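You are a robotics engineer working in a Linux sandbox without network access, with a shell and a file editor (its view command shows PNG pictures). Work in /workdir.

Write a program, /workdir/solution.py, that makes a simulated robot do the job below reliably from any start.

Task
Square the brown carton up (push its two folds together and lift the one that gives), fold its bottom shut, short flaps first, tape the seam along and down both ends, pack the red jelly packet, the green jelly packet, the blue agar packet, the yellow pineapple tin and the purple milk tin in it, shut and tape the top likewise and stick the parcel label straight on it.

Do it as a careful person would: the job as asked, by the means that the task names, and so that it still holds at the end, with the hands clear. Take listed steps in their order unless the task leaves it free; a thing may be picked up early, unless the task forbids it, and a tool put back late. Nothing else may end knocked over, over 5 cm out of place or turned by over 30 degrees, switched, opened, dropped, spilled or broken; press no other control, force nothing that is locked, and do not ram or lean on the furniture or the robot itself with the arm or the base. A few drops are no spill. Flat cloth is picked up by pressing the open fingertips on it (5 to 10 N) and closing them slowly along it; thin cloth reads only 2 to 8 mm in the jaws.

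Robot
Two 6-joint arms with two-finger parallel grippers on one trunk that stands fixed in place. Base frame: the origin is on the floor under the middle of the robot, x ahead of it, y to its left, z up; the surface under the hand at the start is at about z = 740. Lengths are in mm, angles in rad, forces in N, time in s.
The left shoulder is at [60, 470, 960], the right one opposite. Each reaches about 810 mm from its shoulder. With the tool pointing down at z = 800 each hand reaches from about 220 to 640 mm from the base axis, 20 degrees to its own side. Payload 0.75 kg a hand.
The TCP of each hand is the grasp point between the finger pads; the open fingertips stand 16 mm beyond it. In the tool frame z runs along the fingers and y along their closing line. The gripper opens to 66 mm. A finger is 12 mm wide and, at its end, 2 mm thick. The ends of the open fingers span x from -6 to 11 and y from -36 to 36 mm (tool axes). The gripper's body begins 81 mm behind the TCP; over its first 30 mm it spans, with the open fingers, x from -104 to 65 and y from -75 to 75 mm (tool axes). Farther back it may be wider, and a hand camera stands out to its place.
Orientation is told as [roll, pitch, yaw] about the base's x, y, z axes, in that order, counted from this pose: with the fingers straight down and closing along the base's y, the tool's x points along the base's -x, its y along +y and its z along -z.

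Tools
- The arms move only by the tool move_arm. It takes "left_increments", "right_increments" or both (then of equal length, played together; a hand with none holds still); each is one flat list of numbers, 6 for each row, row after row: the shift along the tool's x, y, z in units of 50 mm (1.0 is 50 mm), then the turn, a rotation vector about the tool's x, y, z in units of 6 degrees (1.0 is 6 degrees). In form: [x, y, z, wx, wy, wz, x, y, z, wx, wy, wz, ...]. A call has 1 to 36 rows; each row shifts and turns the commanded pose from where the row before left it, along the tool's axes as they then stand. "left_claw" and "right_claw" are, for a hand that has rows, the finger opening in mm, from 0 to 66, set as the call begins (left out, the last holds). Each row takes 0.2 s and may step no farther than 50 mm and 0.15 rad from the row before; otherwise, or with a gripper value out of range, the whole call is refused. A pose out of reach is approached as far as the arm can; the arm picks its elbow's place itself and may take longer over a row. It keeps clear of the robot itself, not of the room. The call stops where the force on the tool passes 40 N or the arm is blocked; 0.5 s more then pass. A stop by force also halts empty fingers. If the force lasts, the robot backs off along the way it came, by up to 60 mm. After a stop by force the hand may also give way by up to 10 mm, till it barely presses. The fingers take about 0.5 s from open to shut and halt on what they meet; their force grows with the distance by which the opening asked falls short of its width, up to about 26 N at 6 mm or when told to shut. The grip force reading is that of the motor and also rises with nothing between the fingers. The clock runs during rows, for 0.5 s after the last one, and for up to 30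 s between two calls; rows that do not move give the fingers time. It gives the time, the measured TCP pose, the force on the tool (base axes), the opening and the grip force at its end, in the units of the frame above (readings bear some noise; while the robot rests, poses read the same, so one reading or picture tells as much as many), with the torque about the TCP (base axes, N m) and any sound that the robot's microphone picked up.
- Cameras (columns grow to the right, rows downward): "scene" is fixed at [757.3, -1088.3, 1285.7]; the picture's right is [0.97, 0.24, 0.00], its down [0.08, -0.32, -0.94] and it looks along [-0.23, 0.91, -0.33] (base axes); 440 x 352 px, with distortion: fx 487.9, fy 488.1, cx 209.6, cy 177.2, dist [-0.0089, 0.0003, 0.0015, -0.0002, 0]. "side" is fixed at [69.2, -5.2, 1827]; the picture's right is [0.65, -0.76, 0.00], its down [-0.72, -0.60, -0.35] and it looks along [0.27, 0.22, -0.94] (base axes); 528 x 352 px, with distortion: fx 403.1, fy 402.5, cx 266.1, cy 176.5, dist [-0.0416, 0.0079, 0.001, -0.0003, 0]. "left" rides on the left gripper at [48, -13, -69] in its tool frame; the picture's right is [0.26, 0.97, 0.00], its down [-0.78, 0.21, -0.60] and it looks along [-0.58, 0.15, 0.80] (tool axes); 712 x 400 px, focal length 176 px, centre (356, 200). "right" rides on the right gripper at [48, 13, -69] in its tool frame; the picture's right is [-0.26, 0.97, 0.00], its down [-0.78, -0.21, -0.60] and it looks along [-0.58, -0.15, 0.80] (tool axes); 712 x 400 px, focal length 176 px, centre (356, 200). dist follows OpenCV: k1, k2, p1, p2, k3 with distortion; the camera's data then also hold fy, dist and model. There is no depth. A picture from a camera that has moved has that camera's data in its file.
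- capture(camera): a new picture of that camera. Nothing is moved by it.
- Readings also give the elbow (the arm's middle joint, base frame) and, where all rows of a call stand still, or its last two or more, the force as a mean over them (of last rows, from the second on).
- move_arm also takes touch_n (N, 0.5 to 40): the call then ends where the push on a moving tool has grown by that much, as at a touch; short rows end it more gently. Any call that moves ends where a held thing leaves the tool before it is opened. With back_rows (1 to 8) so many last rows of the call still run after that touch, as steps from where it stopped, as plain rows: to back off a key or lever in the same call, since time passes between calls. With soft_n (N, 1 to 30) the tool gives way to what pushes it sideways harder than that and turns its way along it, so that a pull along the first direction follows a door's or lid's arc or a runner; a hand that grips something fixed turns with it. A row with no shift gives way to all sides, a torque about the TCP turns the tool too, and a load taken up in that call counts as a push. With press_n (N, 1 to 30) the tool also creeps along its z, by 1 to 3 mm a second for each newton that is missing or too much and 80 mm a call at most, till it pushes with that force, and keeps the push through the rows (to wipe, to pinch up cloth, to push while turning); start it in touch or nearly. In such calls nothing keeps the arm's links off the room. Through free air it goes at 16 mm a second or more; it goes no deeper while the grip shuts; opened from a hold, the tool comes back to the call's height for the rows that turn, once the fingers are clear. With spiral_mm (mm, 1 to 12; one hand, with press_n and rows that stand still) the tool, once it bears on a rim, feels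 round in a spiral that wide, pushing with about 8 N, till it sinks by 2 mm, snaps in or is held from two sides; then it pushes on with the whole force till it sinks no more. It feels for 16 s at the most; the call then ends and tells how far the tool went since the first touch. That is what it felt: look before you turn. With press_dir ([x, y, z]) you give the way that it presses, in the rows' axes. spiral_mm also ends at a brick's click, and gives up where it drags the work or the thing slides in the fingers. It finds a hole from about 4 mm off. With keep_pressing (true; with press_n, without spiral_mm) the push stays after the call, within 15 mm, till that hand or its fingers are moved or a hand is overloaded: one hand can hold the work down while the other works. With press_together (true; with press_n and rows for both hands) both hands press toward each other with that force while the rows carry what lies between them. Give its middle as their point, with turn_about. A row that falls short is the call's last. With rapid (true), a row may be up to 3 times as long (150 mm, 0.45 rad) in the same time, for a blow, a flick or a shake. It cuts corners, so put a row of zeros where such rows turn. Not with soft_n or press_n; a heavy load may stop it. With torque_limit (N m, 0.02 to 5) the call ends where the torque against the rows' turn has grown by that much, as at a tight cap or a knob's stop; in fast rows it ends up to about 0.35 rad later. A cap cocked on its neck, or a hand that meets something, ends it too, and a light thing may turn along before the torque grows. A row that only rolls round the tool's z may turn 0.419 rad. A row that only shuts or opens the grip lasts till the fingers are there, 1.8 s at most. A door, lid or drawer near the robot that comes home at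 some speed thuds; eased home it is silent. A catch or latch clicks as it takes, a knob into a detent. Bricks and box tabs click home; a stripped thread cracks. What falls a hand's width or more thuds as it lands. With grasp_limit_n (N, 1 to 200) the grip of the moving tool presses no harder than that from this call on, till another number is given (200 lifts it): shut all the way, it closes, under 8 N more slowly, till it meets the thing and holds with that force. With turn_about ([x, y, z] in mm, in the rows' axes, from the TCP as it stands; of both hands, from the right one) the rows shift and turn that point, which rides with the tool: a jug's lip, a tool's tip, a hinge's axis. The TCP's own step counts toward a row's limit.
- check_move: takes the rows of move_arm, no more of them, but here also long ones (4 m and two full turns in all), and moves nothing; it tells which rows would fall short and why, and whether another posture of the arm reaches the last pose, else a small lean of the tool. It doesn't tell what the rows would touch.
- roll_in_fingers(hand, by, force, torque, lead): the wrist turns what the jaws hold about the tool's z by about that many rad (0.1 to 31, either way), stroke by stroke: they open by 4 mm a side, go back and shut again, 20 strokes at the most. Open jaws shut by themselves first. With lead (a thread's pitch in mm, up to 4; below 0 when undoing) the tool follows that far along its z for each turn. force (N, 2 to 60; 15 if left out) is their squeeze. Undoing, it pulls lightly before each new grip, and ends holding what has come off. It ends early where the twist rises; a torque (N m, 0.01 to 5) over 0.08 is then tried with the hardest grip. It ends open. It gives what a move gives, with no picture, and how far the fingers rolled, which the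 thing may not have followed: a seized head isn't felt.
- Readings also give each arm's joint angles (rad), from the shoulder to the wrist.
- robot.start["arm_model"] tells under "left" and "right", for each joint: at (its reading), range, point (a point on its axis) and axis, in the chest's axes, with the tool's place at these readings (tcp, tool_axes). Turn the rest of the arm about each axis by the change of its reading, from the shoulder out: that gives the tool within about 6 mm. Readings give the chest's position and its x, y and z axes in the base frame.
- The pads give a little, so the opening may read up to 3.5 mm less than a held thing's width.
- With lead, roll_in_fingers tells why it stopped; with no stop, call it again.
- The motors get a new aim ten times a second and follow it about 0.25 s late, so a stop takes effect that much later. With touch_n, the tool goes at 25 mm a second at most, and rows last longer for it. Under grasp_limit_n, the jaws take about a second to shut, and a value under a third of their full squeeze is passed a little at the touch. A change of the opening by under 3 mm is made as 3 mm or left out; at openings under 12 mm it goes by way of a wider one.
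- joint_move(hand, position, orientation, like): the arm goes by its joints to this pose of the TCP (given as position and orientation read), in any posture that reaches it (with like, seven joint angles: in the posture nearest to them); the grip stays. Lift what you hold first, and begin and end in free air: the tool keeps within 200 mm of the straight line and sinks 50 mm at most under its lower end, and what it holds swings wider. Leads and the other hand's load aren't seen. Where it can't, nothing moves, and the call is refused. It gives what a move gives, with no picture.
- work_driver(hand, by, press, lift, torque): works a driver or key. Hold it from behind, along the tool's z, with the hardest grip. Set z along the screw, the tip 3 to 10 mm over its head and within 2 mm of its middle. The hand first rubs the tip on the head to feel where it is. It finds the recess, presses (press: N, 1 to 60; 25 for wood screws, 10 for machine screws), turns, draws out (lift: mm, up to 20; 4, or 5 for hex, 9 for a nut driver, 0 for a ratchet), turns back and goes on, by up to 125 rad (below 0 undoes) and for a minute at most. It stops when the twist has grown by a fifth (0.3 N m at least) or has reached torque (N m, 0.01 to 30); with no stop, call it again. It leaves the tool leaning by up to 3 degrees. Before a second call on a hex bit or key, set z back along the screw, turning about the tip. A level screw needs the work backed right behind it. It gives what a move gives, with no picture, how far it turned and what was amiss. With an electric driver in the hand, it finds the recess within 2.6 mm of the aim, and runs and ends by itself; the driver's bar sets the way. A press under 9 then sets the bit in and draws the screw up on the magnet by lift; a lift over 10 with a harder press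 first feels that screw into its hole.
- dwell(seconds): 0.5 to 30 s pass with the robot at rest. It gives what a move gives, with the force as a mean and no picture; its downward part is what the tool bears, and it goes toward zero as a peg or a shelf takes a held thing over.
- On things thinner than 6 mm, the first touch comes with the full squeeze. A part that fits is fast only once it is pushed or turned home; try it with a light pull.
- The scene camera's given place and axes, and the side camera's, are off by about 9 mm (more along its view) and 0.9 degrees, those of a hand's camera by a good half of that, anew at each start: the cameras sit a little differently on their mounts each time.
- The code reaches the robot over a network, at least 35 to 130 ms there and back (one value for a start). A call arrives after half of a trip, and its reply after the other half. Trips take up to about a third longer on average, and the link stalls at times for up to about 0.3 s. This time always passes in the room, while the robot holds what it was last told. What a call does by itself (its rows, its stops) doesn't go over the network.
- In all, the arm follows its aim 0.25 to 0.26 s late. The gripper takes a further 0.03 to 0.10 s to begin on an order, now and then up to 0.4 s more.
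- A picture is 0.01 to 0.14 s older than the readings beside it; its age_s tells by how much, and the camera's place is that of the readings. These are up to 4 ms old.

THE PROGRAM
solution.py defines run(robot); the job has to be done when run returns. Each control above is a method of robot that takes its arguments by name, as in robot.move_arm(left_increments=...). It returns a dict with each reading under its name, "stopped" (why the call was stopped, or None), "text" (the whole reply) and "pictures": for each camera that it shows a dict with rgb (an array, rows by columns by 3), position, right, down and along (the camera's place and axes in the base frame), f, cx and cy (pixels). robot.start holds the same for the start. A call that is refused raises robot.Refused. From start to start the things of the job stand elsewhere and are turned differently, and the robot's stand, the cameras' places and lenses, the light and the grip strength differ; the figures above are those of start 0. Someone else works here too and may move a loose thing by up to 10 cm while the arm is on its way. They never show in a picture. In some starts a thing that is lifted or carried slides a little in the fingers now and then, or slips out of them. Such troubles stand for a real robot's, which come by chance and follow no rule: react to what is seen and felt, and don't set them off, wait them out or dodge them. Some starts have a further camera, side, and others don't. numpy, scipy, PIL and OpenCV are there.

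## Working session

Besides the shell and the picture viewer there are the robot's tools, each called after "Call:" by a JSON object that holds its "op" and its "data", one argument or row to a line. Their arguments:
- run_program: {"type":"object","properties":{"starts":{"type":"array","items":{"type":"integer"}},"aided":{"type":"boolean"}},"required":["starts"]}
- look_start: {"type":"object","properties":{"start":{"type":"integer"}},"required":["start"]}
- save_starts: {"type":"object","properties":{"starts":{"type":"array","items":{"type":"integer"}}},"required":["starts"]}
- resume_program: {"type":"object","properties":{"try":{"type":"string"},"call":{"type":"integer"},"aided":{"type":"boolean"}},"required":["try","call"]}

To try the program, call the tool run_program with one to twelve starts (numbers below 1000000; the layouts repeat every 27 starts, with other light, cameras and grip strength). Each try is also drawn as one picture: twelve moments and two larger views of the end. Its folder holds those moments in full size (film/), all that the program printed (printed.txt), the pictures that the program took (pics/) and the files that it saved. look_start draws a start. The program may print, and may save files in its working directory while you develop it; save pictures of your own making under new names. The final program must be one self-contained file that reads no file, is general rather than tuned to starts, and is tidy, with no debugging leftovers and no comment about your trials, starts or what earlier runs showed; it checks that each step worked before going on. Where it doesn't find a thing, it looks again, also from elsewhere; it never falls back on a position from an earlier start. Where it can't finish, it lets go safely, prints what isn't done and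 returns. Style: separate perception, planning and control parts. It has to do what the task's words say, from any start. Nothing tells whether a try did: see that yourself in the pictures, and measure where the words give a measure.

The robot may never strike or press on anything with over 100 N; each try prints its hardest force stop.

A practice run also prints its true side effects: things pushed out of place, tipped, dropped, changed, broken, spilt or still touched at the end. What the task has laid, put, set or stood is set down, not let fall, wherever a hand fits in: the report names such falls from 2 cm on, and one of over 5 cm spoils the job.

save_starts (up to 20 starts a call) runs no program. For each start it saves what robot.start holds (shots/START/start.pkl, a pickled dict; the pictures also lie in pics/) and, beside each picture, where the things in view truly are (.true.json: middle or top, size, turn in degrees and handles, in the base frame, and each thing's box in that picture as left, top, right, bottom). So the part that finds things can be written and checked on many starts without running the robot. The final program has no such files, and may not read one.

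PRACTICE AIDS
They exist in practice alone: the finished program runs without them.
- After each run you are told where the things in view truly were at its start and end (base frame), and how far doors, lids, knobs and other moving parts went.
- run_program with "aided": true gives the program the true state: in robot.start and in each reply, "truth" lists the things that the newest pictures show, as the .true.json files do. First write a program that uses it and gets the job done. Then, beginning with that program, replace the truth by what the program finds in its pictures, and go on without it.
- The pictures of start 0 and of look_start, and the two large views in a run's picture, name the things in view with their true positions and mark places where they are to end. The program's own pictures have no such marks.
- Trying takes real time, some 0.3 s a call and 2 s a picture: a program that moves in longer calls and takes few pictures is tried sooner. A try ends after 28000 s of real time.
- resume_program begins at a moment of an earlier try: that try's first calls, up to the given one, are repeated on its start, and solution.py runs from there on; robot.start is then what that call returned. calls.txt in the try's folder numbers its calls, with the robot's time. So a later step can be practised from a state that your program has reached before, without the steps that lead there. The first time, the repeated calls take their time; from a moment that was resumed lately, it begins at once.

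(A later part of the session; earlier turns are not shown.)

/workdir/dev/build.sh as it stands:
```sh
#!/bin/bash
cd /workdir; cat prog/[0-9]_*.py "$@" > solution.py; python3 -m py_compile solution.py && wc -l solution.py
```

Call:
{"op": "run_program", "data": {
  "starts": [1052,1053,1054,1055,1056,1057,1058,1059,1060,1061]
}}

```text
start 1052: the program ran to its end; ended at 889 s after 365 calls; force stops 0; side effects: none; picture: runs/170_start1052/film.png
truly, at the start (base frame, mm): red jelly packet middle [331.0, 269.0, 755.0], turned -101.0 degrees; brown carton inside top [437.0, 47.0, 818.0], turned -102.0 degrees; green jelly packet middle [411.0, 234.0, 755.0], turned -80.0 degrees; blue agar packet middle [408.0, 384.0, 752.0], turned -123.0 degrees; yellow pineapple tin middle [322.0, 401.0, 758.0], turned -90.0 degrees; purple milk tin middle [372.0, -446.0, 757.0], turned -90.0 degrees; parcel label middle [550.0, 277.0, 815.0], turned -119.0 degrees; brown carton back bottom flap middle [362.0, -90.0, 751.0], turned to 0.0 degrees (shut 90.0, open 0.0); brown carton right bottom flap middle [360.0, -120.0, 744.0], turned to -0.0 degrees (shut 90.0, open 0.0); brown carton back wall middle [444.0, -108.0, 751.0], turned to 178.0 degrees (shut 90.0, open 0.0); brown carton front bottom flap middle [394.0, 56.0, 742.0], turned to 0.0 degrees (shut 90.0, open 0.0); brown carton left bottom flap middle [404.0, 85.0, 748.0], turned to 0.0 degrees (shut 90.0, open 0.0); brown carton right wall middle [438.0, -138.0, 744.0], turned to 2.0 degrees (shut 90.0, open 0.0); brown carton left wall middle [483.0, 68.0, 748.0], turned to 2.0 degrees (shut 90.0, open 0.0); label feeder middle [572.0, 264.0, 777.0], turned -119.0 degrees; brown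 carton back top flap middle [526.0, -126.0, 751.0], turned to 0.0 degrees (shut 90.0, open 0.0)
truly, at the end (base frame, mm): brown carton middle [446.0, 59.0, 787.0], turned -53.0 degrees; red jelly packet middle [453.0, -15.0, 762.0], turned -54.0 degrees; green jelly packet middle [393.0, -60.0, 762.0], turned -55.0 degrees; blue agar packet middle [322.0, 41.0, 759.0], turned -53.0 degrees; yellow pineapple tin middle [376.0, 87.0, 765.0], turned -67.0 degrees; purple milk tin middle [400.0, 28.0, 760.0], turned -78.0 degrees; parcel label middle [364.0, -10.0, 835.0], turned -143.0 degrees; red tape gun middle [444.0, -315.0, 769.0], turned 9.0 degrees; label feeder middle [572.0, 264.0, 777.0], turned -119.0 degrees; brown carton left top flap middle [347.0, 65.0, 829.0], turned to 90.0 degrees (shut 90.0, open 0.0); brown carton right top flap middle [428.0, -46.0, 829.0], turned to 90.0 degrees (shut 90.0, open 0.0); brown carton left wall middle [322.0, 94.0, 787.0], turned to 87.4 degrees (shut 90.0, open 0.0); brown carton right wall middle [452.0, -76.0, 787.0], turned to 87.4 degrees (shut 90.0, open 0.0); brown carton front top flap middle [416.0, 35.0, 833.0], turned to 90.3 degrees (shut 90.0, open 0.0); brown carton back top flap middle [359.0, -17.0, 833.0], turned to 90.3 degrees (shut 90.0, open 0.0); brown carton back wall middle [328.0, -40.0, 787.0], turned to 92.6 degrees (shut 90.0, open 0.0)
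truly, parts that move: brown carton back bottom flap turns from 90 (shut) to 0 (open) degrees: 0 at the start, 0 to 90.5 on the way, 90 at the end; brown carton right bottom flap turns from 90 (shut) to 0 (open) degrees: -0 at the start, -1.2 to 172 on the way, 89.7 at the end; brown carton back wall turns from 90 (shut) to 0 (open) degrees: 178 at the start, 45 to 178 on the way, 92.6 at the end; brown carton front bottom flap turns from 90 (shut) to 0 (open) degrees: 0 at the start, 0 to 90.5 on the way, 90.1 at the end; brown carton left bottom flap turns from 90 (shut) to 0 (open) degrees: 0 at the start, -1.7 to 172 on the way, 89.7 at the end; brown carton right wall turns from 90 (shut) to 0 (open) degrees: 2 at the start, 2 to 135 on the way, 87.4 at the end; brown carton left wall turns from 90 (shut) to 0 (open) degrees: 2 at the start, 2 to 135 on the way, 87.4 at the end; brown carton back top flap turns from 90 (shut) to 0 (open) degrees: 0 at the start, -79 to 90.3 on the way, 90.3 at the end
The box is packed, taped and labelled.

start 1053: the program ran to its end; ended at 913 s after 367 calls; force stops 0; side effects: none; picture: runs/170_start1053/film.png
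truly, at the start (base frame, mm): brown carton middle [464.0, 188.0, 742.0], turned -98.0 degrees; red jelly packet middle [320.0, 434.0, 755.0], turned -92.0 degrees; brown carton inside top [425.0, 193.0, 818.0], turned -98.0 degrees; green jelly packet middle [415.0, 393.0, 755.0], turned -104.0 degrees; blue agar packet middle [442.0, 517.0, 752.0], turned -71.0 degrees; yellow pineapple tin middle [337.0, 554.0, 758.0], turned -89.0 degrees; purple milk tin middle [399.0, -297.0, 757.0], turned -102.0 degrees; parcel label middle [558.0, 443.0, 815.0], turned -109.0 degrees; brown carton back bottom flap middle [360.0, 51.0, 751.0], turned to 0.0 degrees (shut 90.0, open 0.0); brown carton right bottom flap middle [360.0, 21.0, 744.0], turned to -0.0 degrees (shut 90.0, open 0.0); brown carton back wall middle [443.0, 39.0, 751.0], turned to 178.0 degrees (shut 90.0, open 0.0); brown carton front bottom flap middle [381.0, 200.0, 742.0], turned to 0.0 degrees (shut 90.0, open 0.0); red tape gun middle [460.0, -165.0, 769.0], turned 10.0 degrees; brown carton back top flap middle [526.0, 28.0, 751.0], turned to 0.0 degrees (shut 90.0, open 0.0); brown carton left bottom flap middle [389.0, 229.0, 748.0], turned to 0.0 degrees (shut 90.0, open 0.0); brown carton left wall middle [468.0, 218.0, 748.0], turned to 2.0 degrees (shut 90.0, open 0.0)
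truly, at the end (base frame, mm): brown carton middle [453.0, 52.0, 787.0], turned -52.0 degrees; red jelly packet middle [462.0, -20.0, 762.0], turned -53.0 degrees; brown carton inside top [393.0, 5.0, 748.0], turned -52.0 degrees; green jelly packet middle [399.0, -66.0, 762.0], turned -53.0 degrees; blue agar packet middle [332.0, 32.0, 759.0], turned -51.0 degrees; yellow pineapple tin middle [381.0, 80.0, 765.0], turned -63.0 degrees; purple milk tin middle [402.0, 20.0, 762.0], turned -96.0 degrees; parcel label middle [367.0, -19.0, 835.0], turned -142.0 degrees; label feeder middle [583.0, 435.0, 777.0], turned -109.0 degrees; red tape gun middle [448.0, -182.0, 769.0], turned 10.0 degrees; brown carton right top flap middle [436.0, -53.0, 829.0], turned to 90.0 degrees (shut 90.0, open 0.0); brown carton left top flap middle [353.0, 57.0, 829.0], turned to 90.0 degrees (shut 90.0, open 0.0); brown carton right wall middle [461.0, -82.0, 787.0], turned to 87.5 degrees (shut 90.0, open 0.0); brown carton left wall middle [328.0, 86.0, 787.0], turned to 87.5 degrees (shut 90.0, open 0.0); brown carton front top flap middle [423.0, 29.0, 833.0], turned to 90.3 degrees (shut 90.0, open 0.0); brown carton back top flap middle [366.0, -24.0, 833.0], turned to 90.3 degrees (shut 90.0, open 0.0)
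truly, parts that move: brown carton back bottom flap turns from 90 (shut) to 0 (open) degrees: 0 at the start, 0 to 90.6 on the way, 90 at the end; brown carton right bottom flap turns from 90 (shut) to 0 (open) degrees: -0 at the start, -0.7 to 172 on the way, 89.7 at the end; brown carton back wall turns from 90 (shut) to 0 (open) degrees: 178 at the start, 45 to 178 on the way, 92.5 at the end; brown carton front bottom flap turns from 90 (shut) to 0 (open) degrees: 0 at the start, 0 to 90.6 on the way, 90.1 at the end; brown carton back top flap turns from 90 (shut) to 0 (open) degrees: 0 at the start, -80.1 to 90.3 on the way, 90.3 at the end; brown carton left bottom flap turns from 90 (shut) to 0 (open) degrees: 0 at the start, -0.6 to 172 on the way, 89.7 at the end; brown carton left wall turns from 90 (shut) to 0 (open) degrees: 2 at the start, 2 to 135 on the way, 87.5 at the end; brown carton left top flap turns from 90 (shut) to 0 (open) degrees: 0 at the start, -73.3 to 117.6 on the way, 90 at the end
The box is packed, taped and labelled.

start 1054: the program ran to its end; ended at 881 s after 361 calls; force stops 0; side effects: none; picture: runs/170_start1054/film.png
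truly, at the start (base frame, mm): brown carton middle [428.0, 71.0, 742.0], turned -84.0 degrees; red jelly packet middle [325.0, 339.0, 755.0], turned -96.0 degrees; brown carton inside top [388.0, 67.0, 818.0], turned -84.0 degrees; green jelly packet middle [415.0, 306.0, 755.0], turned -100.0 degrees; blue agar packet middle [400.0, 415.0, 752.0], turned -94.0 degrees; yellow pineapple tin middle [330.0, 453.0, 758.0], turned -93.0 degrees; purple milk tin middle [373.0, -392.0, 757.0], turned -99.0 degrees; parcel label middle [529.0, 343.0, 815.0], turned -97.0 degrees; brown carton back bottom flap middle [359.0, -86.0, 751.0], turned to 0.0 degrees (shut 90.0, open 0.0); brown carton right bottom flap middle [366.0, -116.0, 744.0], turned to -0.0 degrees (shut 90.0, open 0.0); brown carton front bottom flap middle [344.0, 63.0, 742.0], turned to 0.0 degrees (shut 90.0, open 0.0); label feeder middle [555.0, 339.0, 777.0], turned -97.0 degrees; brown carton left bottom flap middle [345.0, 93.0, 748.0], turned to 0.0 degrees (shut 90.0, open 0.0); brown carton back wall middle [442.0, -78.0, 751.0], turned to 178.0 degrees (shut 90.0, open 0.0); brown carton right wall middle [445.0, -108.0, 744.0], turned to 2.0 degrees (shut 90.0, open 0.0); brown carton left wall middle [425.0, 101.0, 748.0], turned to 2.0 degrees (shut 90.0, open 0.0)
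truly, at the end (base frame, mm): red jelly packet middle [454.0, -2.0, 762.0], turned -51.0 degrees; brown carton inside top [384.0, 23.0, 748.0], turned -50.0 degrees; green jelly packet middle [398.0, -49.0, 762.0], turned 132.0 degrees; blue agar packet middle [323.0, 50.0, 759.0], turned -49.0 degrees; yellow pineapple tin middle [371.0, 98.0, 765.0], turned -62.0 degrees; purple milk tin middle [398.0, 39.0, 760.0], turned -77.0 degrees; parcel label middle [365.0, 3.0, 836.0], turned -140.0 degrees; red tape gun middle [442.0, -267.0, 769.0], turned 11.0 degrees; label feeder middle [555.0, 339.0, 777.0], turned -97.0 degrees; brown carton left top flap middle [344.0, 74.0, 829.0], turned to 90.0 degrees (shut 90.0, open 0.0); brown carton left wall middle [318.0, 102.0, 787.0], turned to 87.5 degrees (shut 90.0, open 0.0); brown carton front top flap middle [414.0, 47.0, 833.0], turned to 90.3 degrees (shut 90.0, open 0.0); brown carton right top flap middle [429.0, -34.0, 829.0], turned to 90.0 degrees (shut 90.0, open 0.0); brown carton right wall middle [455.0, -62.0, 787.0], turned to 87.5 degrees (shut 90.0, open 0.0); brown carton back top flap middle [359.0, -7.0, 833.0], turned to 90.3 degrees (shut 90.0, open 0.0); brown carton back wall middle [329.0, -31.0, 787.0], turned to 92.5 degrees (shut 90.0, open 0.0)
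truly, parts that move: brown carton back bottom flap turns from 90 (shut) to 0 (open) degrees: 0 at the start, -0.2 to 90.6 on the way, 90 at the end; brown carton right bottom flap turns from 90 (shut) to 0 (open) degrees: -0 at the start, -0.9 to 172 on the way, 89.7 at the end; brown carton front bottom flap turns from 90 (shut) to 0 (open) degrees: 0 at the start, 0 to 90.6 on the way, 90 at the end; brown carton left bottom flap turns from 90 (shut) to 0 (open) degrees: 0 at the start, -0.9 to 172 on the way, 89.7 at the end; brown carton back wall turns from 90 (shut) to 0 (open) degrees: 178 at the start, 45 to 178 on the way, 92.5 at the end; brown carton right wall turns from 90 (shut) to 0 (open) degrees: 2 at the start, 2 to 135 on the way, 87.5 at the end; brown carton left wall turns from 90 (shut) to 0 (open) degrees: 2 at the start, 2 to 135 on the way, 87.5 at the end; brown carton left top flap turns from 90 (shut) to 0 (open) degrees: 0 at the start, -72.5 to 113.6 on the way, 90 at the end
The box is packed, taped and labelled.

start 1055: the program ran to its end; ended at 907 s after 374 calls; force stops 0; side effects: none; picture: runs/170_start1055/film.png
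truly, at the start (base frame, mm): brown carton middle [465.0, 117.0, 742.0], turned -72.0 degrees; red jelly packet middle [325.0, 335.0, 755.0], turned -70.0 degrees; brown carton inside top [427.0, 105.0, 818.0], turned -72.0 degrees; green jelly packet middle [404.0, 353.0, 755.0], turned -93.0 degrees; blue agar packet middle [434.0, 491.0, 752.0], turned -98.0 degrees; yellow pineapple tin middle [319.0, 475.0, 758.0], turned -102.0 degrees; purple milk tin middle [364.0, -342.0, 757.0], turned -66.0 degrees; parcel label middle [514.0, 410.0, 815.0], turned -91.0 degrees; brown carton back bottom flap middle [431.0, -52.0, 751.0], turned to 0.0 degrees (shut 90.0, open 0.0); brown carton front bottom flap middle [385.0, 91.0, 742.0], turned to 0.0 degrees (shut 90.0, open 0.0); brown carton right bottom flap middle [443.0, -79.0, 744.0], turned to -0.0 degrees (shut 90.0, open 0.0); brown carton left bottom flap middle [380.0, 121.0, 748.0], turned to 0.0 degrees (shut 90.0, open 0.0); brown carton back wall middle [511.0, -26.0, 751.0], turned to 178.0 degrees (shut 90.0, open 0.0); brown carton left wall middle [456.0, 145.0, 748.0], turned to 2.0 degrees (shut 90.0, open 0.0); label feeder middle [540.0, 409.0, 777.0], turned -91.0 degrees; red tape gun middle [460.0, -215.0, 769.0], turned 10.0 degrees
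truly, at the end (base frame, mm): red jelly packet middle [461.0, -15.0, 762.0], turned -50.0 degrees; brown carton inside top [390.0, 11.0, 748.0], turned -52.0 degrees; green jelly packet middle [402.0, -62.0, 762.0], turned 127.0 degrees; blue agar packet middle [331.0, 37.0, 759.0], turned -54.0 degrees; yellow pineapple tin middle [380.0, 86.0, 765.0], turned -76.0 degrees; purple milk tin middle [405.0, 22.0, 760.0], turned -62.0 degrees; parcel label middle [368.0, -9.0, 835.0], turned -142.0 degrees; label feeder middle [540.0, 409.0, 777.0], turned -91.0 degrees; red tape gun middle [449.0, -215.0, 769.0], turned 9.0 degrees; brown carton left top flap middle [351.0, 64.0, 829.0], turned to 90.0 degrees (shut 90.0, open 0.0); brown carton right top flap middle [434.0, -46.0, 829.0], turned to 90.0 degrees (shut 90.0, open 0.0); brown carton left wall middle [326.0, 93.0, 787.0], turned to 87.4 degrees (shut 90.0, open 0.0); brown carton right wall middle [458.0, -76.0, 787.0], turned to 87.4 degrees (shut 90.0, open 0.0); brown carton front top flap middle [421.0, 35.0, 833.0], turned to 90.3 degrees (shut 90.0, open 0.0); brown carton back top flap middle [364.0, -18.0, 833.0], turned to 90.3 degrees (shut 90.0, open 0.0); brown carton back wall middle [334.0, -41.0, 787.0], turned to 92.6 degrees (shut 90.0, open 0.0)
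truly, parts that move: brown carton back bottom flap turns from 90 (shut) to 0 (open) degrees: 0 at the start, -1.5 to 90.7 on the way, 90 at the end; brown carton front bottom flap turns from 90 (shut) to 0 (open) degrees: 0 at the start, -1.5 to 90.7 on the way, 90 at the end; brown carton right bottom flap turns from 90 (shut) to 0 (open) degrees: -0 at the start, -1.7 to 172 on the way, 89.7 at the end; brown carton left bottom flap turns from 90 (shut) to 0 (open) degrees: 0 at the start, -1.1 to 172 on the way, 89.7 at the end; brown carton back wall turns from 90 (shut) to 0 (open) degrees: 178 at the start, 45 to 178 on the way, 92.6 at the end; brown carton left wall turns from 90 (shut) to 0 (open) degrees: 2 at the start, 2 to 135 on the way, 87.4 at the end; brown carton left top flap turns from 90 (shut) to 0 (open) degrees: 0 at the start, -71.4 to 114.2 on the way, 90 at the end; brown carton front top flap turns from 90 (shut) to 0 (open) degrees: 0 at the start, -72.5 to 90.5 on the way, 90.3 at the end
The box is packed, taped and labelled.

start 1056: the program ran to its end; ended at 877 s after 368 calls; force stops 0; side effects: none; picture: runs/170_start1056/film.png
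truly, at the start (base frame, mm): brown carton middle [478.0, 160.0, 742.0], turned -92.0 degrees; red jelly packet middle [360.0, 412.0, 755.0], turned -109.0 degrees; brown carton inside top [438.0, 161.0, 818.0], turned -92.0 degrees; green jelly packet middle [450.0, 412.0, 755.0], turned -94.0 degrees; blue agar packet middle [479.0, 533.0, 752.0], turned -90.0 degrees; yellow pineapple tin middle [376.0, 522.0, 758.0], turned -59.0 degrees; purple milk tin middle [443.0, -298.0, 757.0], turned -117.0 degrees; parcel label middle [641.0, 482.0, 815.0], turned -107.0 degrees; brown carton left bottom flap middle [399.0, 193.0, 748.0], turned to 0.0 degrees (shut 90.0, open 0.0); brown carton left wall middle [479.0, 190.0, 748.0], turned to 2.0 degrees (shut 90.0, open 0.0); label feeder middle [666.0, 474.0, 777.0], turned -107.0 degrees; brown carton front bottom flap middle [394.0, 163.0, 742.0], turned to 0.0 degrees (shut 90.0, open 0.0); brown carton left top flap middle [559.0, 186.0, 748.0], turned to 0.0 degrees (shut 90.0, open 0.0); brown carton front top flap middle [562.0, 156.0, 742.0], turned to 0.0 degrees (shut 90.0, open 0.0)
truly, at the end (base frame, mm): red jelly packet middle [459.0, -11.0, 762.0], turned -51.0 degrees; brown carton inside top [389.0, 16.0, 748.0], turned -50.0 degrees; green jelly packet middle [400.0, -56.0, 762.0], turned -50.0 degrees; blue agar packet middle [326.0, 42.0, 759.0], turned -50.0 degrees; yellow pineapple tin middle [376.0, 89.0, 765.0], turned -30.0 degrees; purple milk tin middle [410.0, 38.0, 760.0], turned -128.0 degrees; parcel label middle [369.0, -5.0, 835.0], turned -140.0 degrees; red tape gun middle [498.0, -181.0, 769.0], turned 11.0 degrees; brown carton left top flap middle [348.0, 67.0, 829.0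], turned to 90.0 degrees (shut 90.0, open 0.0); label feeder middle [666.0, 474.0, 777.0], turned -107.0 degrees; brown carton left wall middle [322.0, 95.0, 787.0], turned to 87.4 degrees (shut 90.0, open 0.0); brown carton front top flap middle [419.0, 41.0, 833.0], turned to 90.3 degrees (shut 90.0, open 0.0); brown carton right top flap middle [434.0, -40.0, 829.0], turned to 90.0 degrees (shut 90.0, open 0.0); brown carton right wall middle [460.0, -69.0, 787.0], turned to 87.4 degrees (shut 90.0, open 0.0); brown carton back top flap middle [364.0, -14.0, 833.0], turned to 90.3 degrees (shut 90.0, open 0.0); brown carton back wall middle [335.0, -39.0, 787.0], turned to 92.6 degrees (shut 90.0, open 0.0)
truly, parts that move: brown carton left bottom flap turns from 90 (shut) to 0 (open) degrees: 0 at the start, -0.1 to 172 on the way, 89.7 at the end; brown carton left wall turns from 90 (shut) to 0 (open) degrees: 2 at the start, 2 to 135 on the way, 87.4 at the end; brown carton front bottom flap turns from 90 (shut) to 0 (open) degrees: 0 at the start, 0 to 90.5 on the way, 90 at the end; brown carton left top flap turns from 90 (shut) to 0 (open) degrees: 0 at the start, -74 to 113.5 on the way, 90 at the end; brown carton front top flap turns from 90 (shut) to 0 (open) degrees: 0 at the start, -74.3 to 90.5 on the way, 90.3 at the end; brown carton back wall turns from 90 (shut) to 0 (open) degrees: 178 at the start, 45 to 178 on the way, 92.6 at the end; brown carton back bottom flap turns from 90 (shut) to 0 (open) degrees: 0 at the start, 0 to 90.5 on the way, 90 at the end; brown carton right bottom flap turns from 90 (shut) to 0 (open) degrees: -0 at the start, -1.3 to 172 on the way, 89.7 at the end
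The box is packed, taped and labelled.

start 1057: the program ran to its end; ended at 919 s after 415 calls; force stops 0; side effects: none; picture: runs/170_start1057/film.png
truly, at the start (base frame, mm): brown carton middle [482.0, -19.0, 742.0], turned -80.0 degrees; red jelly packet middle [306.0, 181.0, 755.0], turned -79.0 degrees; brown carton inside top [443.0, -26.0, 818.0], turned -80.0 degrees; green jelly packet middle [397.0, 225.0, 755.0], turned -103.0 degrees; blue agar packet middle [428.0, 332.0, 752.0], turned -68.0 degrees; yellow pineapple tin middle [312.0, 337.0, 758.0], turned -90.0 degrees; purple milk tin middle [370.0, -501.0, 757.0], turned -76.0 degrees; parcel label middle [577.0, 295.0, 815.0], turned -110.0 degrees; brown carton front bottom flap middle [399.0, -33.0, 742.0], turned to 0.0 degrees (shut 90.0, open 0.0); brown carton left bottom flap middle [398.0, -3.0, 748.0], turned to 0.0 degrees (shut 90.0, open 0.0); brown carton back bottom flap middle [424.0, -181.0, 751.0], turned to 0.0 degrees (shut 90.0, open 0.0); brown carton left wall middle [477.0, 11.0, 748.0], turned to 2.0 degrees (shut 90.0, open 0.0); brown carton back wall middle [507.0, -167.0, 751.0], turned to 178.0 degrees (shut 90.0, open 0.0); brown carton left top flap middle [556.0, 24.0, 748.0], turned to 0.0 degrees (shut 90.0, open 0.0); brown carton front top flap middle [564.0, -5.0, 742.0], turned to 0.0 degrees (shut 90.0, open 0.0); brown carton back top flap middle [590.0, -153.0, 751.0], turned to 0.0 degrees (shut 90.0, open 0.0)
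truly, at the end (base frame, mm): brown carton middle [451.0, 66.0, 787.0], turned -51.0 degrees; red jelly packet middle [461.0, -7.0, 762.0], turned -51.0 degrees; brown carton inside top [392.0, 17.0, 748.0], turned -51.0 degrees; green jelly packet middle [405.0, -56.0, 762.0], turned -53.0 degrees; blue agar packet middle [330.0, 44.0, 759.0], turned -51.0 degrees; yellow pineapple tin middle [382.0, 89.0, 765.0], turned -62.0 degrees; purple milk tin middle [403.0, 33.0, 762.0], turned -65.0 degrees; parcel label middle [577.0, 295.0, 815.0], turned -110.0 degrees; red tape gun middle [308.0, -490.0, 769.0], turned -41.0 degrees; label feeder middle [602.0, 286.0, 777.0], turned -110.0 degrees; brown carton front top flap middle [427.0, 46.0, 856.0], turned to 52.9 degrees (shut 90.0, open 0.0); brown carton left top flap middle [351.0, 69.0, 830.0], turned to 88.8 degrees (shut 90.0, open 0.0); brown carton right top flap middle [436.0, -40.0, 830.0], turned to 88.7 degrees (shut 90.0, open 0.0); brown carton left wall middle [326.0, 98.0, 787.0], turned to 87.4 degrees (shut 90.0, open 0.0); brown carton right wall middle [461.0, -68.0, 787.0], turned to 87.4 degrees (shut 90.0, open 0.0); brown carton back top flap middle [359.0, -17.0, 857.0], turned to 51.8 degrees (shut 90.0, open 0.0)
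truly, parts that move: brown carton front bottom flap turns from 90 (shut) to 0 (open) degrees: 0 at the start, -0.8 to 90.6 on the way, 90.1 at the end; brown carton left bottom flap turns from 90 (shut) to 0 (open) degrees: 0 at the start, -0.7 to 172 on the way, 89.8 at the end; brown carton back bottom flap turns from 90 (shut) to 0 (open) degrees: 0 at the start, -1.5 to 90.6 on the way, 90.1 at the end; brown carton left wall turns from 90 (shut) to 0 (open) degrees: 2 at the start, 2 to 135 on the way, 87.4 at the end; brown carton back wall turns from 90 (shut) to 0 (open) degrees: 178 at the start, 45 to 178 on the way, 92.6 at the end; brown carton left top flap turns from 90 (shut) to 0 (open) degrees: 0 at the start, -74.7 to 117.4 on the way, 88.8 at the end; brown carton front top flap turns from 90 (shut) to 0 (open) degrees: 0 at the start, -77.3 to 90.5 on the way, 52.9 at the end; brown carton back top flap turns from 90 (shut) to 0 (open) degrees: 0 at the start, -80.4 to 90.3 on the way, 51.8 at the end
Could not tape the top: the tape gun cannot be turned over.
Not done: tape the top; put the tape gun back; stick the label on.

start 1058: the program ran to its end; ended at 905 s after 391 calls; force stops 0; side effects: none; picture: runs/170_start1058/film.png
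truly, at the start (base frame, mm): brown carton middle [486.0, 2.0, 742.0], turned -91.0 degrees; red jelly packet middle [342.0, 278.0, 755.0], turned -88.0 degrees; brown carton inside top [447.0, 3.0, 818.0], turned -91.0 degrees; green jelly packet middle [411.0, 265.0, 755.0], turned -89.0 degrees; blue agar packet middle [434.0, 377.0, 752.0], turned -83.0 degrees; yellow pineapple tin middle [330.0, 401.0, 758.0], turned -116.0 degrees; purple milk tin middle [350.0, -435.0, 757.0], turned -80.0 degrees; parcel label middle [560.0, 298.0, 815.0], turned -104.0 degrees; brown carton back bottom flap middle [400.0, -147.0, 751.0], turned to 0.0 degrees (shut 90.0, open 0.0); brown carton front bottom flap middle [402.0, 3.0, 742.0], turned to 0.0 degrees (shut 90.0, open 0.0); brown carton left bottom flap middle [407.0, 33.0, 748.0], turned to 0.0 degrees (shut 90.0, open 0.0); brown carton back wall middle [484.0, -148.0, 751.0], turned to 178.0 degrees (shut 90.0, open 0.0); brown carton left wall middle [487.0, 32.0, 748.0], turned to 2.0 degrees (shut 90.0, open 0.0); brown carton back top flap middle [568.0, -149.0, 751.0], turned to 0.0 degrees (shut 90.0, open 0.0); label feeder middle [585.0, 292.0, 777.0], turned -104.0 degrees; brown carton front top flap middle [570.0, 1.0, 742.0], turned to 0.0 degrees (shut 90.0, open 0.0)
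truly, at the end (base frame, mm): brown carton middle [454.0, 76.0, 787.0], turned -50.0 degrees; red jelly packet middle [463.0, 0.0, 762.0], turned -52.0 degrees; brown carton inside top [395.0, 27.0, 748.0], turned -50.0 degrees; green jelly packet middle [405.0, -47.0, 762.0], turned -51.0 degrees; blue agar packet middle [332.0, 55.0, 759.0], turned -50.0 degrees; yellow pineapple tin middle [383.0, 102.0, 765.0], turned -89.0 degrees; purple milk tin middle [412.0, 45.0, 760.0], turned -80.0 degrees; parcel label middle [376.0, 8.0, 835.0], turned -140.0 degrees; red tape gun middle [452.0, -325.0, 769.0], turned 1.0 degrees; label feeder middle [585.0, 292.0, 777.0], turned -104.0 degrees; brown carton left top flap middle [355.0, 78.0, 829.0], turned to 90.0 degrees (shut 90.0, open 0.0); brown carton left wall middle [329.0, 106.0, 787.0], turned to 87.4 degrees (shut 90.0, open 0.0); brown carton front top flap middle [425.0, 52.0, 833.0], turned to 90.3 degrees (shut 90.0, open 0.0); brown carton right top flap middle [440.0, -29.0, 829.0], turned to 90.0 degrees (shut 90.0, open 0.0); brown carton right wall middle [466.0, -58.0, 787.0], turned to 87.4 degrees (shut 90.0, open 0.0); brown carton back top flap middle [370.0, -3.0, 833.0], turned to 90.3 degrees (shut 90.0, open 0.0)
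truly, parts that move: brown carton back bottom flap turns from 90 (shut) to 0 (open) degrees: 0 at the start, 0 to 90.6 on the way, 90 at the end; brown carton front bottom flap turns from 90 (shut) to 0 (open) degrees: 0 at the start, 0 to 90.5 on the way, 90.1 at the end; brown carton left bottom flap turns from 90 (shut) to 0 (open) degrees: 0 at the start, -1.4 to 172 on the way, 89.7 at the end; brown carton back wall turns from 90 (shut) to 0 (open) degrees: 178 at the start, 45 to 178 on the way, 92.6 at the end; brown carton left wall turns from 90 (shut) to 0 (open) degrees: 2 at the start, 2 to 135 on the way, 87.4 at the end; brown carton back top flap turns from 90 (shut) to 0 (open) degrees: 0 at the start, -81.5 to 90.3 on the way, 90.3 at the end; brown carton front top flap turns from 90 (shut) to 0 (open) degrees: 0 at the start, -74.2 to 90.5 on the way, 90.3 at the end; brown carton left top flap turns from 90 (shut) to 0 (open) degrees: 0 at the start, -72.5 to 117.4 on the way, 90 at the end
The box is packed, taped and labelled.

start 1059: the program ran to its end; ended at 903 s after 366 calls; force stops 0; side effects: none; picture: runs/170_start1059/film.png
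truly, at the start (base frame, mm): brown carton middle [436.0, 23.0, 742.0], turned -77.0 degrees; red jelly packet middle [348.0, 277.0, 755.0], turned -92.0 degrees; brown carton inside top [397.0, 14.0, 818.0], turned -77.0 degrees; green jelly packet middle [415.0, 260.0, 755.0], turned -90.0 degrees; blue agar packet middle [434.0, 402.0, 752.0], turned -75.0 degrees; yellow pineapple tin middle [314.0, 392.0, 758.0], turned -85.0 degrees; purple milk tin middle [379.0, -428.0, 757.0], turned -95.0 degrees; parcel label middle [555.0, 304.0, 815.0], turned -66.0 degrees; brown carton left bottom flap middle [351.0, 34.0, 748.0], turned to 0.0 degrees (shut 90.0, open 0.0); brown carton front bottom flap middle [354.0, 4.0, 742.0], turned to 0.0 degrees (shut 90.0, open 0.0); brown carton back bottom flap middle [387.0, -142.0, 751.0], turned to 0.0 degrees (shut 90.0, open 0.0); brown carton right bottom flap middle [398.0, -171.0, 744.0], turned to -0.0 degrees (shut 90.0, open 0.0); label feeder middle [579.0, 314.0, 777.0], turned -66.0 degrees; brown carton left wall middle [429.0, 52.0, 748.0], turned to 2.0 degrees (shut 90.0, open 0.0); brown carton back wall middle [469.0, -124.0, 751.0], turned to 178.0 degrees (shut 90.0, open 0.0); brown carton left top flap middle [507.0, 70.0, 748.0], turned to 0.0 degrees (shut 90.0, open 0.0)
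truly, at the end (base frame, mm): brown carton middle [453.0, 56.0, 787.0], turned -51.0 degrees; red jelly packet middle [461.0, -15.0, 762.0], turned -50.0 degrees; brown carton inside top [393.0, 8.0, 748.0], turned -51.0 degrees; green jelly packet middle [402.0, -65.0, 762.0], turned -52.0 degrees; blue agar packet middle [332.0, 36.0, 759.0], turned -51.0 degrees; yellow pineapple tin middle [379.0, 82.0, 765.0], turned -59.0 degrees; purple milk tin middle [406.0, 22.0, 760.0], turned -89.0 degrees; parcel label middle [373.0, -13.0, 835.0], turned -141.0 degrees; red tape gun middle [448.0, -315.0, 769.0], turned 10.0 degrees; label feeder middle [579.0, 314.0, 777.0], turned -66.0 degrees; brown carton left top flap middle [353.0, 60.0, 829.0], turned to 90.0 degrees (shut 90.0, open 0.0); brown carton right top flap middle [437.0, -49.0, 829.0], turned to 90.0 degrees (shut 90.0, open 0.0); brown carton left wall middle [328.0, 88.0, 787.0], turned to 87.4 degrees (shut 90.0, open 0.0); brown carton right wall middle [462.0, -78.0, 787.0], turned to 87.4 degrees (shut 90.0, open 0.0); brown carton front top flap middle [423.0, 32.0, 833.0], turned to 90.3 degrees (shut 90.0, open 0.0); brown carton back top flap middle [367.0, -22.0, 833.0], turned to 90.3 degrees (shut 90.0, open 0.0)
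truly, parts that move: brown carton left bottom flap turns from 90 (shut) to 0 (open) degrees: 0 at the start, -1.3 to 172 on the way, 89.7 at the end; brown carton front bottom flap turns from 90 (shut) to 0 (open) degrees: 0 at the start, 0 to 90.6 on the way, 90 at the end; brown carton back bottom flap turns from 90 (shut) to 0 (open) degrees: 0 at the start, 0 to 90.6 on the way, 90 at the end; brown carton right bottom flap turns from 90 (shut) to 0 (open) degrees: -0 at the start, -2.4 to 172 on the way, 89.7 at the end; brown carton left wall turns from 90 (shut) to 0 (open) degrees: 2 at the start, 2 to 135 on the way, 87.4 at the end; brown carton back wall turns from 90 (shut) to 0 (open) degrees: 178 at the start, 45 to 178 on the way, 92.6 at the end; brown carton left top flap turns from 90 (shut) to 0 (open) degrees: 0 at the start, -72.4 to 112.7 on the way, 90 at the end; brown carton back top flap turns from 90 (shut) to 0 (open) degrees: 0 at the start, -78.2 to 90.3 on the way, 90.3 at the end
The box is packed, taped and labelled.

start 1060: the program ran to its end; ended at 911 s after 388 calls; force stops 0; side effects: none; picture: runs/170_start1060/film.png
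truly, at the start (base frame, mm): brown carton middle [440.0, -13.0, 742.0], turned -96.0 degrees; red jelly packet middle [299.0, 198.0, 755.0], turned -99.0 degrees; brown carton inside top [401.0, -9.0, 818.0], turned -96.0 degrees; green jelly packet middle [414.0, 221.0, 755.0], turned -92.0 degrees; blue agar packet middle [407.0, 323.0, 752.0], turned -88.0 degrees; yellow pineapple tin middle [320.0, 332.0, 758.0], turned -97.0 degrees; purple milk tin middle [369.0, -496.0, 757.0], turned -90.0 degrees; parcel label middle [583.0, 287.0, 815.0], turned -105.0 degrees; brown carton front bottom flap middle [357.0, -4.0, 742.0], turned to 0.0 degrees (shut 90.0, open 0.0); brown carton left bottom flap middle [364.0, 26.0, 748.0], turned to 0.0 degrees (shut 90.0, open 0.0); brown carton back bottom flap middle [341.0, -153.0, 751.0], turned to 0.0 degrees (shut 90.0, open 0.0); brown carton left wall middle [444.0, 17.0, 748.0], turned to 2.0 degrees (shut 90.0, open 0.0); brown carton back wall middle [425.0, -162.0, 751.0], turned to 178.0 degrees (shut 90.0, open 0.0); brown carton right bottom flap middle [342.0, -183.0, 744.0], turned to -0.0 degrees (shut 90.0, open 0.0); brown carton right wall middle [421.0, -192.0, 744.0], turned to 2.0 degrees (shut 90.0, open 0.0); brown carton left top flap middle [523.0, 9.0, 748.0], turned to 0.0 degrees (shut 90.0, open 0.0)
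truly, at the end (base frame, mm): red jelly packet middle [463.0, -5.0, 762.0], turned -47.0 degrees; brown carton inside top [399.0, 19.0, 748.0], turned -50.0 degrees; green jelly packet middle [406.0, -56.0, 772.0], turned -52.0 degrees; blue agar packet middle [336.0, 47.0, 759.0], turned -48.0 degrees; yellow pineapple tin middle [387.0, 93.0, 765.0], turned -68.0 degrees; purple milk tin middle [411.0, 35.0, 762.0], turned -100.0 degrees; parcel label middle [382.0, -1.0, 835.0], turned -140.0 degrees; red tape gun middle [444.0, -369.0, 769.0], turned 10.0 degrees; label feeder middle [608.0, 280.0, 777.0], turned -105.0 degrees; brown carton left top flap middle [359.0, 70.0, 829.0], turned to 90.0 degrees (shut 90.0, open 0.0); brown carton left wall middle [333.0, 99.0, 787.0], turned to 87.4 degrees (shut 90.0, open 0.0); brown carton front top flap middle [429.0, 44.0, 833.0], turned to 90.3 degrees (shut 90.0, open 0.0); brown carton right top flap middle [444.0, -37.0, 829.0], turned to 90.0 degrees (shut 90.0, open 0.0); brown carton right wall middle [470.0, -66.0, 787.0], turned to 87.4 degrees (shut 90.0, open 0.0); brown carton back top flap middle [374.0, -11.0, 833.0], turned to 90.3 degrees (shut 90.0, open 0.0); brown carton left bottom flap middle [359.0, 70.0, 745.0], turned to 89.7 degrees (shut 90.0, open 0.0)
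truly, parts that move: brown carton front bottom flap turns from 90 (shut) to 0 (open) degrees: 0 at the start, 0 to 90.5 on the way, 90 at the end; brown carton left bottom flap turns from 90 (shut) to 0 (open) degrees: 0 at the start, -0.8 to 172 on the way, 89.7 at the end; brown carton back bottom flap turns from 90 (shut) to 0 (open) degrees: 0 at the start, 0 to 90.6 on the way, 90 at the end; brown carton left wall turns from 90 (shut) to 0 (open) degrees: 2 at the start, 2 to 135 on the way, 87.4 at the end; brown carton back wall turns from 90 (shut) to 0 (open) degrees: 178 at the start, 45 to 178 on the way, 92.6 at the end; brown carton right bottom flap turns from 90 (shut) to 0 (open) degrees: -0 at the start, -0.7 to 172 on the way, 89.7 at the end; brown carton right wall turns from 90 (shut) to 0 (open) degrees: 2 at the start, 2 to 135 on the way, 87.4 at the end; brown carton left top flap turns from 90 (shut) to 0 (open) degrees: 0 at the start, -74 to 115.4 on the way, 90 at the end
The box is packed, taped and labelled.

start 1061: the program ran to its end; ended at 894 s after 366 calls; force stops 0; side effects: none; picture: runs/170_start1061/film.png
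truly, at the start (base frame, mm): red jelly packet middle [330.0, 239.0, 755.0], turned -96.0 degrees; brown carton inside top [408.0, 35.0, 818.0], turned -85.0 degrees; green jelly packet middle [412.0, 267.0, 755.0], turned -89.0 degrees; blue agar packet middle [386.0, 404.0, 752.0], turned -104.0 degrees; yellow pineapple tin middle [304.0, 352.0, 758.0], turned -98.0 degrees; purple milk tin middle [383.0, -430.0, 757.0], turned -99.0 degrees; parcel label middle [529.0, 260.0, 815.0], turned -71.0 degrees; brown carton back bottom flap middle [377.0, -118.0, 751.0], turned to 0.0 degrees (shut 90.0, open 0.0); brown carton right bottom flap middle [383.0, -148.0, 744.0], turned to -0.0 degrees (shut 90.0, open 0.0); brown carton back wall middle [460.0, -111.0, 751.0], turned to 178.0 degrees (shut 90.0, open 0.0); brown carton front bottom flap middle [364.0, 31.0, 742.0], turned to 0.0 degrees (shut 90.0, open 0.0); brown carton right wall middle [463.0, -141.0, 744.0], turned to 2.0 degrees (shut 90.0, open 0.0); brown carton left bottom flap middle [365.0, 62.0, 748.0], turned to 0.0 degrees (shut 90.0, open 0.0); brown carton left wall middle [444.0, 69.0, 748.0], turned to 2.0 degrees (shut 90.0, open 0.0); brown carton back top flap middle [544.0, -103.0, 751.0], turned to 0.0 degrees (shut 90.0, open 0.0); brown carton front top flap middle [531.0, 46.0, 742.0], turned to 0.0 degrees (shut 90.0, open 0.0)
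truly, at the end (base frame, mm): brown carton middle [459.0, 53.0, 787.0], turned -52.0 degrees; red jelly packet middle [463.0, -19.0, 762.0], turned -52.0 degrees; brown carton inside top [398.0, 7.0, 748.0], turned -52.0 degrees; green jelly packet middle [404.0, -69.0, 762.0], turned -61.0 degrees; blue agar packet middle [336.0, 36.0, 759.0], turned -52.0 degrees; yellow pineapple tin middle [388.0, 80.0, 765.0], turned -73.0 degrees; purple milk tin middle [415.0, 22.0, 760.0], turned -78.0 degrees; parcel label middle [380.0, -15.0, 835.0], turned -142.0 degrees; red tape gun middle [452.0, -316.0, 769.0], turned 10.0 degrees; label feeder middle [554.0, 268.0, 777.0], turned -71.0 degrees; brown carton left top flap middle [360.0, 59.0, 829.0], turned to 90.0 degrees (shut 90.0, open 0.0); brown carton right top flap middle [441.0, -51.0, 829.0], turned to 90.0 degrees (shut 90.0, open 0.0); brown carton right wall middle [466.0, -81.0, 787.0], turned to 87.4 degrees (shut 90.0, open 0.0); brown carton left wall middle [335.0, 88.0, 787.0], turned to 87.4 degrees (shut 90.0, open 0.0); brown carton front top flap middle [429.0, 30.0, 833.0], turned to 90.3 degrees (shut 90.0, open 0.0); brown carton back top flap middle [372.0, -22.0, 833.0], turned to 90.3 degrees (shut 90.0, open 0.0)
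truly, parts that move: brown carton back bottom flap turns from 90 (shut) to 0 (open) degrees: 0 at the start, -1.5 to 90.6 on the way, 90 at the end; brown carton right bottom flap turns from 90 (shut) to 0 (open) degrees: -0 at the start, -0.6 to 172 on the way, 89.7 at the end; brown carton back wall turns from 90 (shut) to 0 (open) degrees: 178 at the start, 45 to 178 on the way, 92.6 at the end; brown carton front bottom flap turns from 90 (shut) to 0 (open) degrees: 0 at the start, -1.4 to 90.6 on the way, 90 at the end; brown carton right wall turns from 90 (shut) to 0 (open) degrees: 2 at the start, 2 to 135 on the way, 87.4 at the end; brown carton left bottom flap turns from 90 (shut) to 0 (open) degrees: 0 at the start, -1 to 172 on the way, 89.7 at the end; brown carton left wall turns from 90 (shut) to 0 (open) degrees: 2 at the start, 2 to 135 on the way, 87.4 at the end; brown carton back top flap turns from 90 (shut) to 0 (open) degrees: 0 at the start, -79.5 to 90.3 on the way, 90.3 at the end
The box is packed, taped and labelled.
```

View /workdir/runs/170_start1057/film.png

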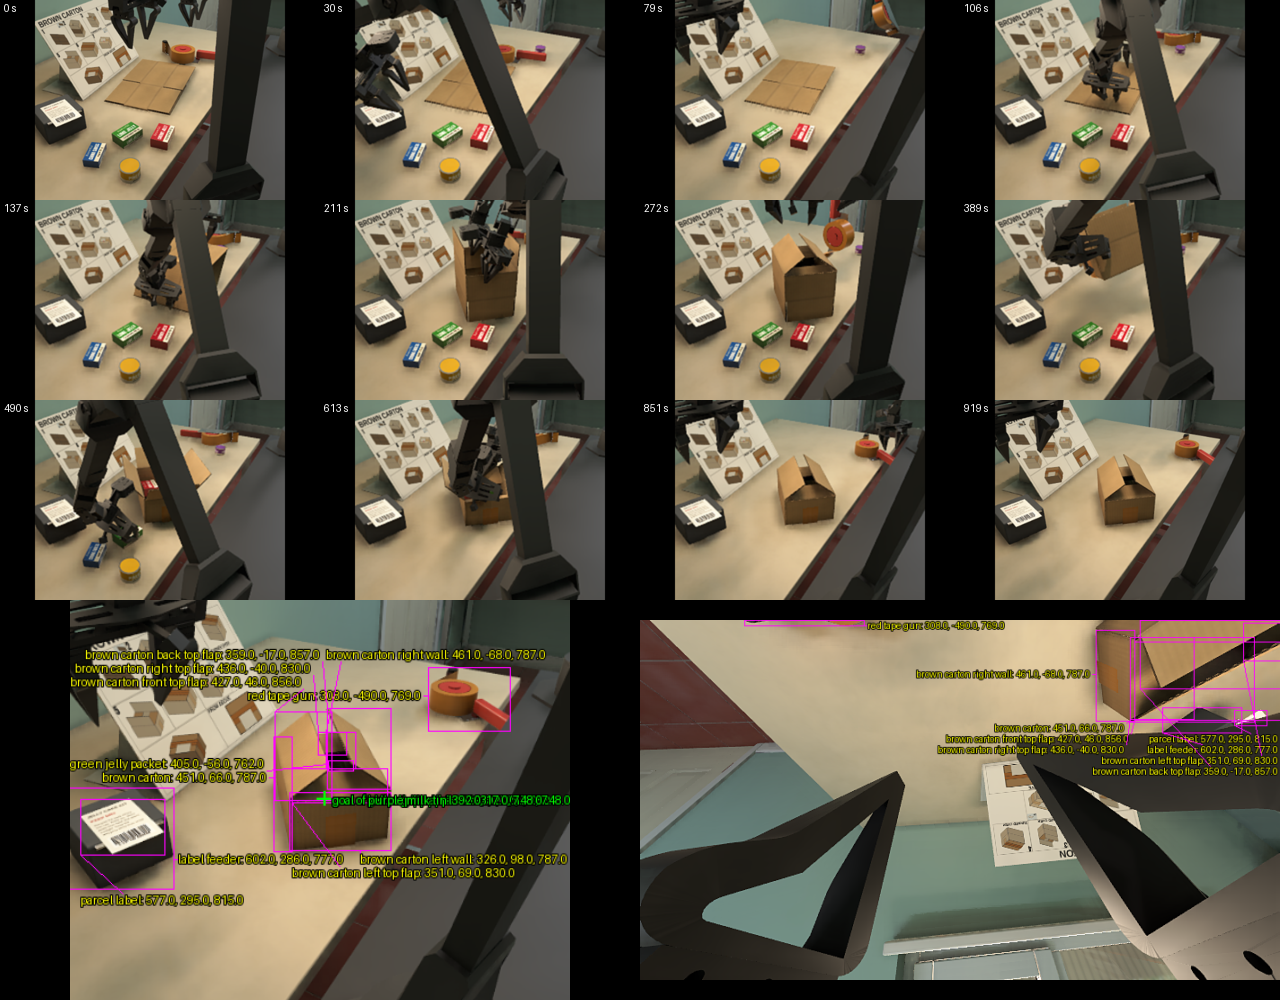

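```bash
cd /workdir && ls runs/170_start1057 runs/170_start1057/film && cat dev/calls.sh && dev/calls.sh runs/170_start1057 285,415
```

```text
runs/170_start1057:
calls.txt
film
film.png
pics
printed.txt
solution.py

runs/170_start1057/film:
00_0s.png
01_30s.png
02_79s.png
03_106s.png
04_137s.png
05_211s.png
06_272s.png
07_389s.png
08_490s.png
09_613s.png
10_851s.png
11_919s.png
#!/bin/bash
cut -d' ' -f1,2,4 $1/calls.txt | sed -n $2p | sed 's/move_arm/m/; s/capture/c/; s/joint_move/J/; s/dwell/d/' | tr '\n' ';'; echo
285 687.5 m;286 689.2 m;287 691.1 J;288 692.8 m;289 694.1 J;290 696.4 m;291 696.5 c;292 698.3 m;293 698.5 c;294 700.3 m;295 700.4 c;296 703.1 m;297 703.2 c;298 705.0 m;299 705.2 c;300 707.0 m;301 707.1 c;302 718.3 m;303 719.9 m;304 721.5 m;305 722.5 J;306 725.8 m;307 727.2 J;308 729.5 m;309 729.6 c;310 731.5 m;311 731.6 c;312 733.4 m;313 733.5 c;314 736.2 m;315 736.3 c;316 738.2 m;317 738.3 c;318 740.1 m;319 740.3 c;320 751.0 m;321 751.9 m;322 753.3 m;323 754.9 m;324 756.0 J;325 759.2 m;326 760.7 J;327 762.9 m;328 763.0 c;329 764.9 m;330 765.0 c;331 766.9 m;332 767.0 c;333 769.6 m;334 769.7 c;335 771.6 m;336 771.7 c;337 773.5 m;338 773.7 c;339 784.9 m;340 786.6 m;341 788.2 m;342 789.2 J;343 792.5 m;344 793.9 J;345 796.2 m;346 796.3 c;347 798.1 m;348 798.2 c;349 800.1 m;350 800.2 c;351 802.9 m;352 803.0 c;353 804.9 m;354 805.0 c;355 806.8 m;356 806.9 c;357 817.5 m;358 819.2 m;359 820.8 m;360 821.8 J;361 825.1 m;362 826.6 J;363 828.8 m;364 829.0 c;365 830.8 m;366 830.9 c;367 832.8 m;368 832.9 c;369 835.5 m;370 835.6 c;371 837.5 m;372 837.6 c;373 839.5 m;374 839.6 c;375 850.9 m;376 852.5 m;377 854.1 m;378 855.1 J;379 858.4 m;380 859.9 J;381 862.1 m;382 862.2 c;383 864.0 m;384 864.2 c;385 866.0 m;386 866.1 c;387 868.8 m;388 868.9 c;389 870.7 m;390 870.9 c;391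 872.7 m;392 872.8 c;393 883.1 m;394 884.7 m;395 886.4 m;396 887.4 J;397 890.6 m;398 892.1 J;399 894.4 m;400 894.5 c;401 896.3 m;402 896.5 c;403 898.3 m;404 898.4 c;405 901.0 m;406 901.2 c;407 903.0 m;408 903.1 c;409 905.0 m;410 905.1 c;411 913.6 m;412 915.2 m;413 916.2 J;414 917.8 m;415 919.3 J;
```

```bash
cd /workdir && sed -n 262,292p runs/170_start1057/calls.txt | cut -c1-220; ls runs/170_start1057/pics | tail -60 | tr '\n' ' '; cat x/probe.py; cat dev/go.sh
```

```text
262 621.7 s move_arm
263 626.9 s move_arm
264 627.0 s capture
265 631.9 s move_arm
266 632.0 s capture
267 634.1 s move_arm
268 639.7 s move_arm
269 641.4 s move_arm
270 647.0 s move_arm
271 652.6 s dwell
272 655.9 s move_arm
273 658.5 s move_arm
274 658.7 s capture
275 658.8 s capture
276 665.5 s move_arm
277 665.7 s capture
278 668.5 s move_arm
279 670.6 s move_arm
280 675.2 s move_arm
281 678.2 s move_arm
282 679.5 s move_arm
283 681.1 s move_arm
284 686.1 s move_arm
285 687.5 s move_arm
286 689.2 s move_arm
287 691.1 s joint_move
288 692.8 s move_arm
289 694.1 s joint_move
290 696.4 s move_arm
291 696.5 s capture
292 698.3 s move_arm
374_right.json 374_right.png 376_right.json 376_right.png 378_right.json 378_right.png 380_right.json 380_right.png 382_right.json 382_right.png 384_right.json 384_right.png 392_right.json 392_right.png 394_right.json 394_right.png 397_right.json 397_right.png 399_right.json 399_right.png 401_right.json 401_right.png 403_right.json 403_right.png 411_right.json 411_right.png 413_right.json 413_right.png 415_right.json 415_right.png 417_right.json 417_right.png 419_right.json 419_right.png 421_right.json 421_right.png 430_right.json 430_right.png 432_right.json 432_right.png 434_right.json 434_right.png 436_right.json 436_right.png 438_right.json 438_right.png 440_right.json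 440_right.png 448_right.json 448_right.png 451_right.json 451_right.png 453_right.json 453_right.png 455_right.json 455_right.png 457_right.json 457_right.png 459_right.json 459_right.png def run(robot):
    s = robot.start
    print({k: s[k] for k in s if any(w in k for w in ('right_position', 'right_orientation', 'right_force', 'right_finger', 'stopped', 'time', 'heard'))})
    for cam in ('scene', 'right'):
        r = robot.capture(camera=cam)
        print(cam, [{k: v for k, v in t.items() if k not in ('box', 'size')} for t in r.get('truth', []) if 'gun' in t['name']])
#!/bin/bash
# go.sh "last stage or list" "peek stages" [experiment file]: resumes by itself from the matching saved state
cd /workdir
cat > /tmp/go.py <<Q
PEEK = set('$2'.split()); WATCH = '$WATCH'.split()
ALL = 'survey park_gun square stand_up fold_bottom tape1 turn_box fill fold_top tape2 return_gun stick_label'.split()
STAGES = '$1'.split()
if len(STAGES) == 1 and STAGES[0] in ALL: STAGES = ALL[:ALL.index(STAGES[0]) + 1]
def variant():
    n = int(open('/tmp/variant').read()); open('/tmp/variant', 'w').write(str(n + 1)); log('variant', n); return n
$([ -n "$3" ] && cat $3)
def run(robot): develop(robot, STAGES)
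Q
echo ${V:-0} > /tmp/variant
dev/build.sh dev/harness.py /tmp/go.py
```

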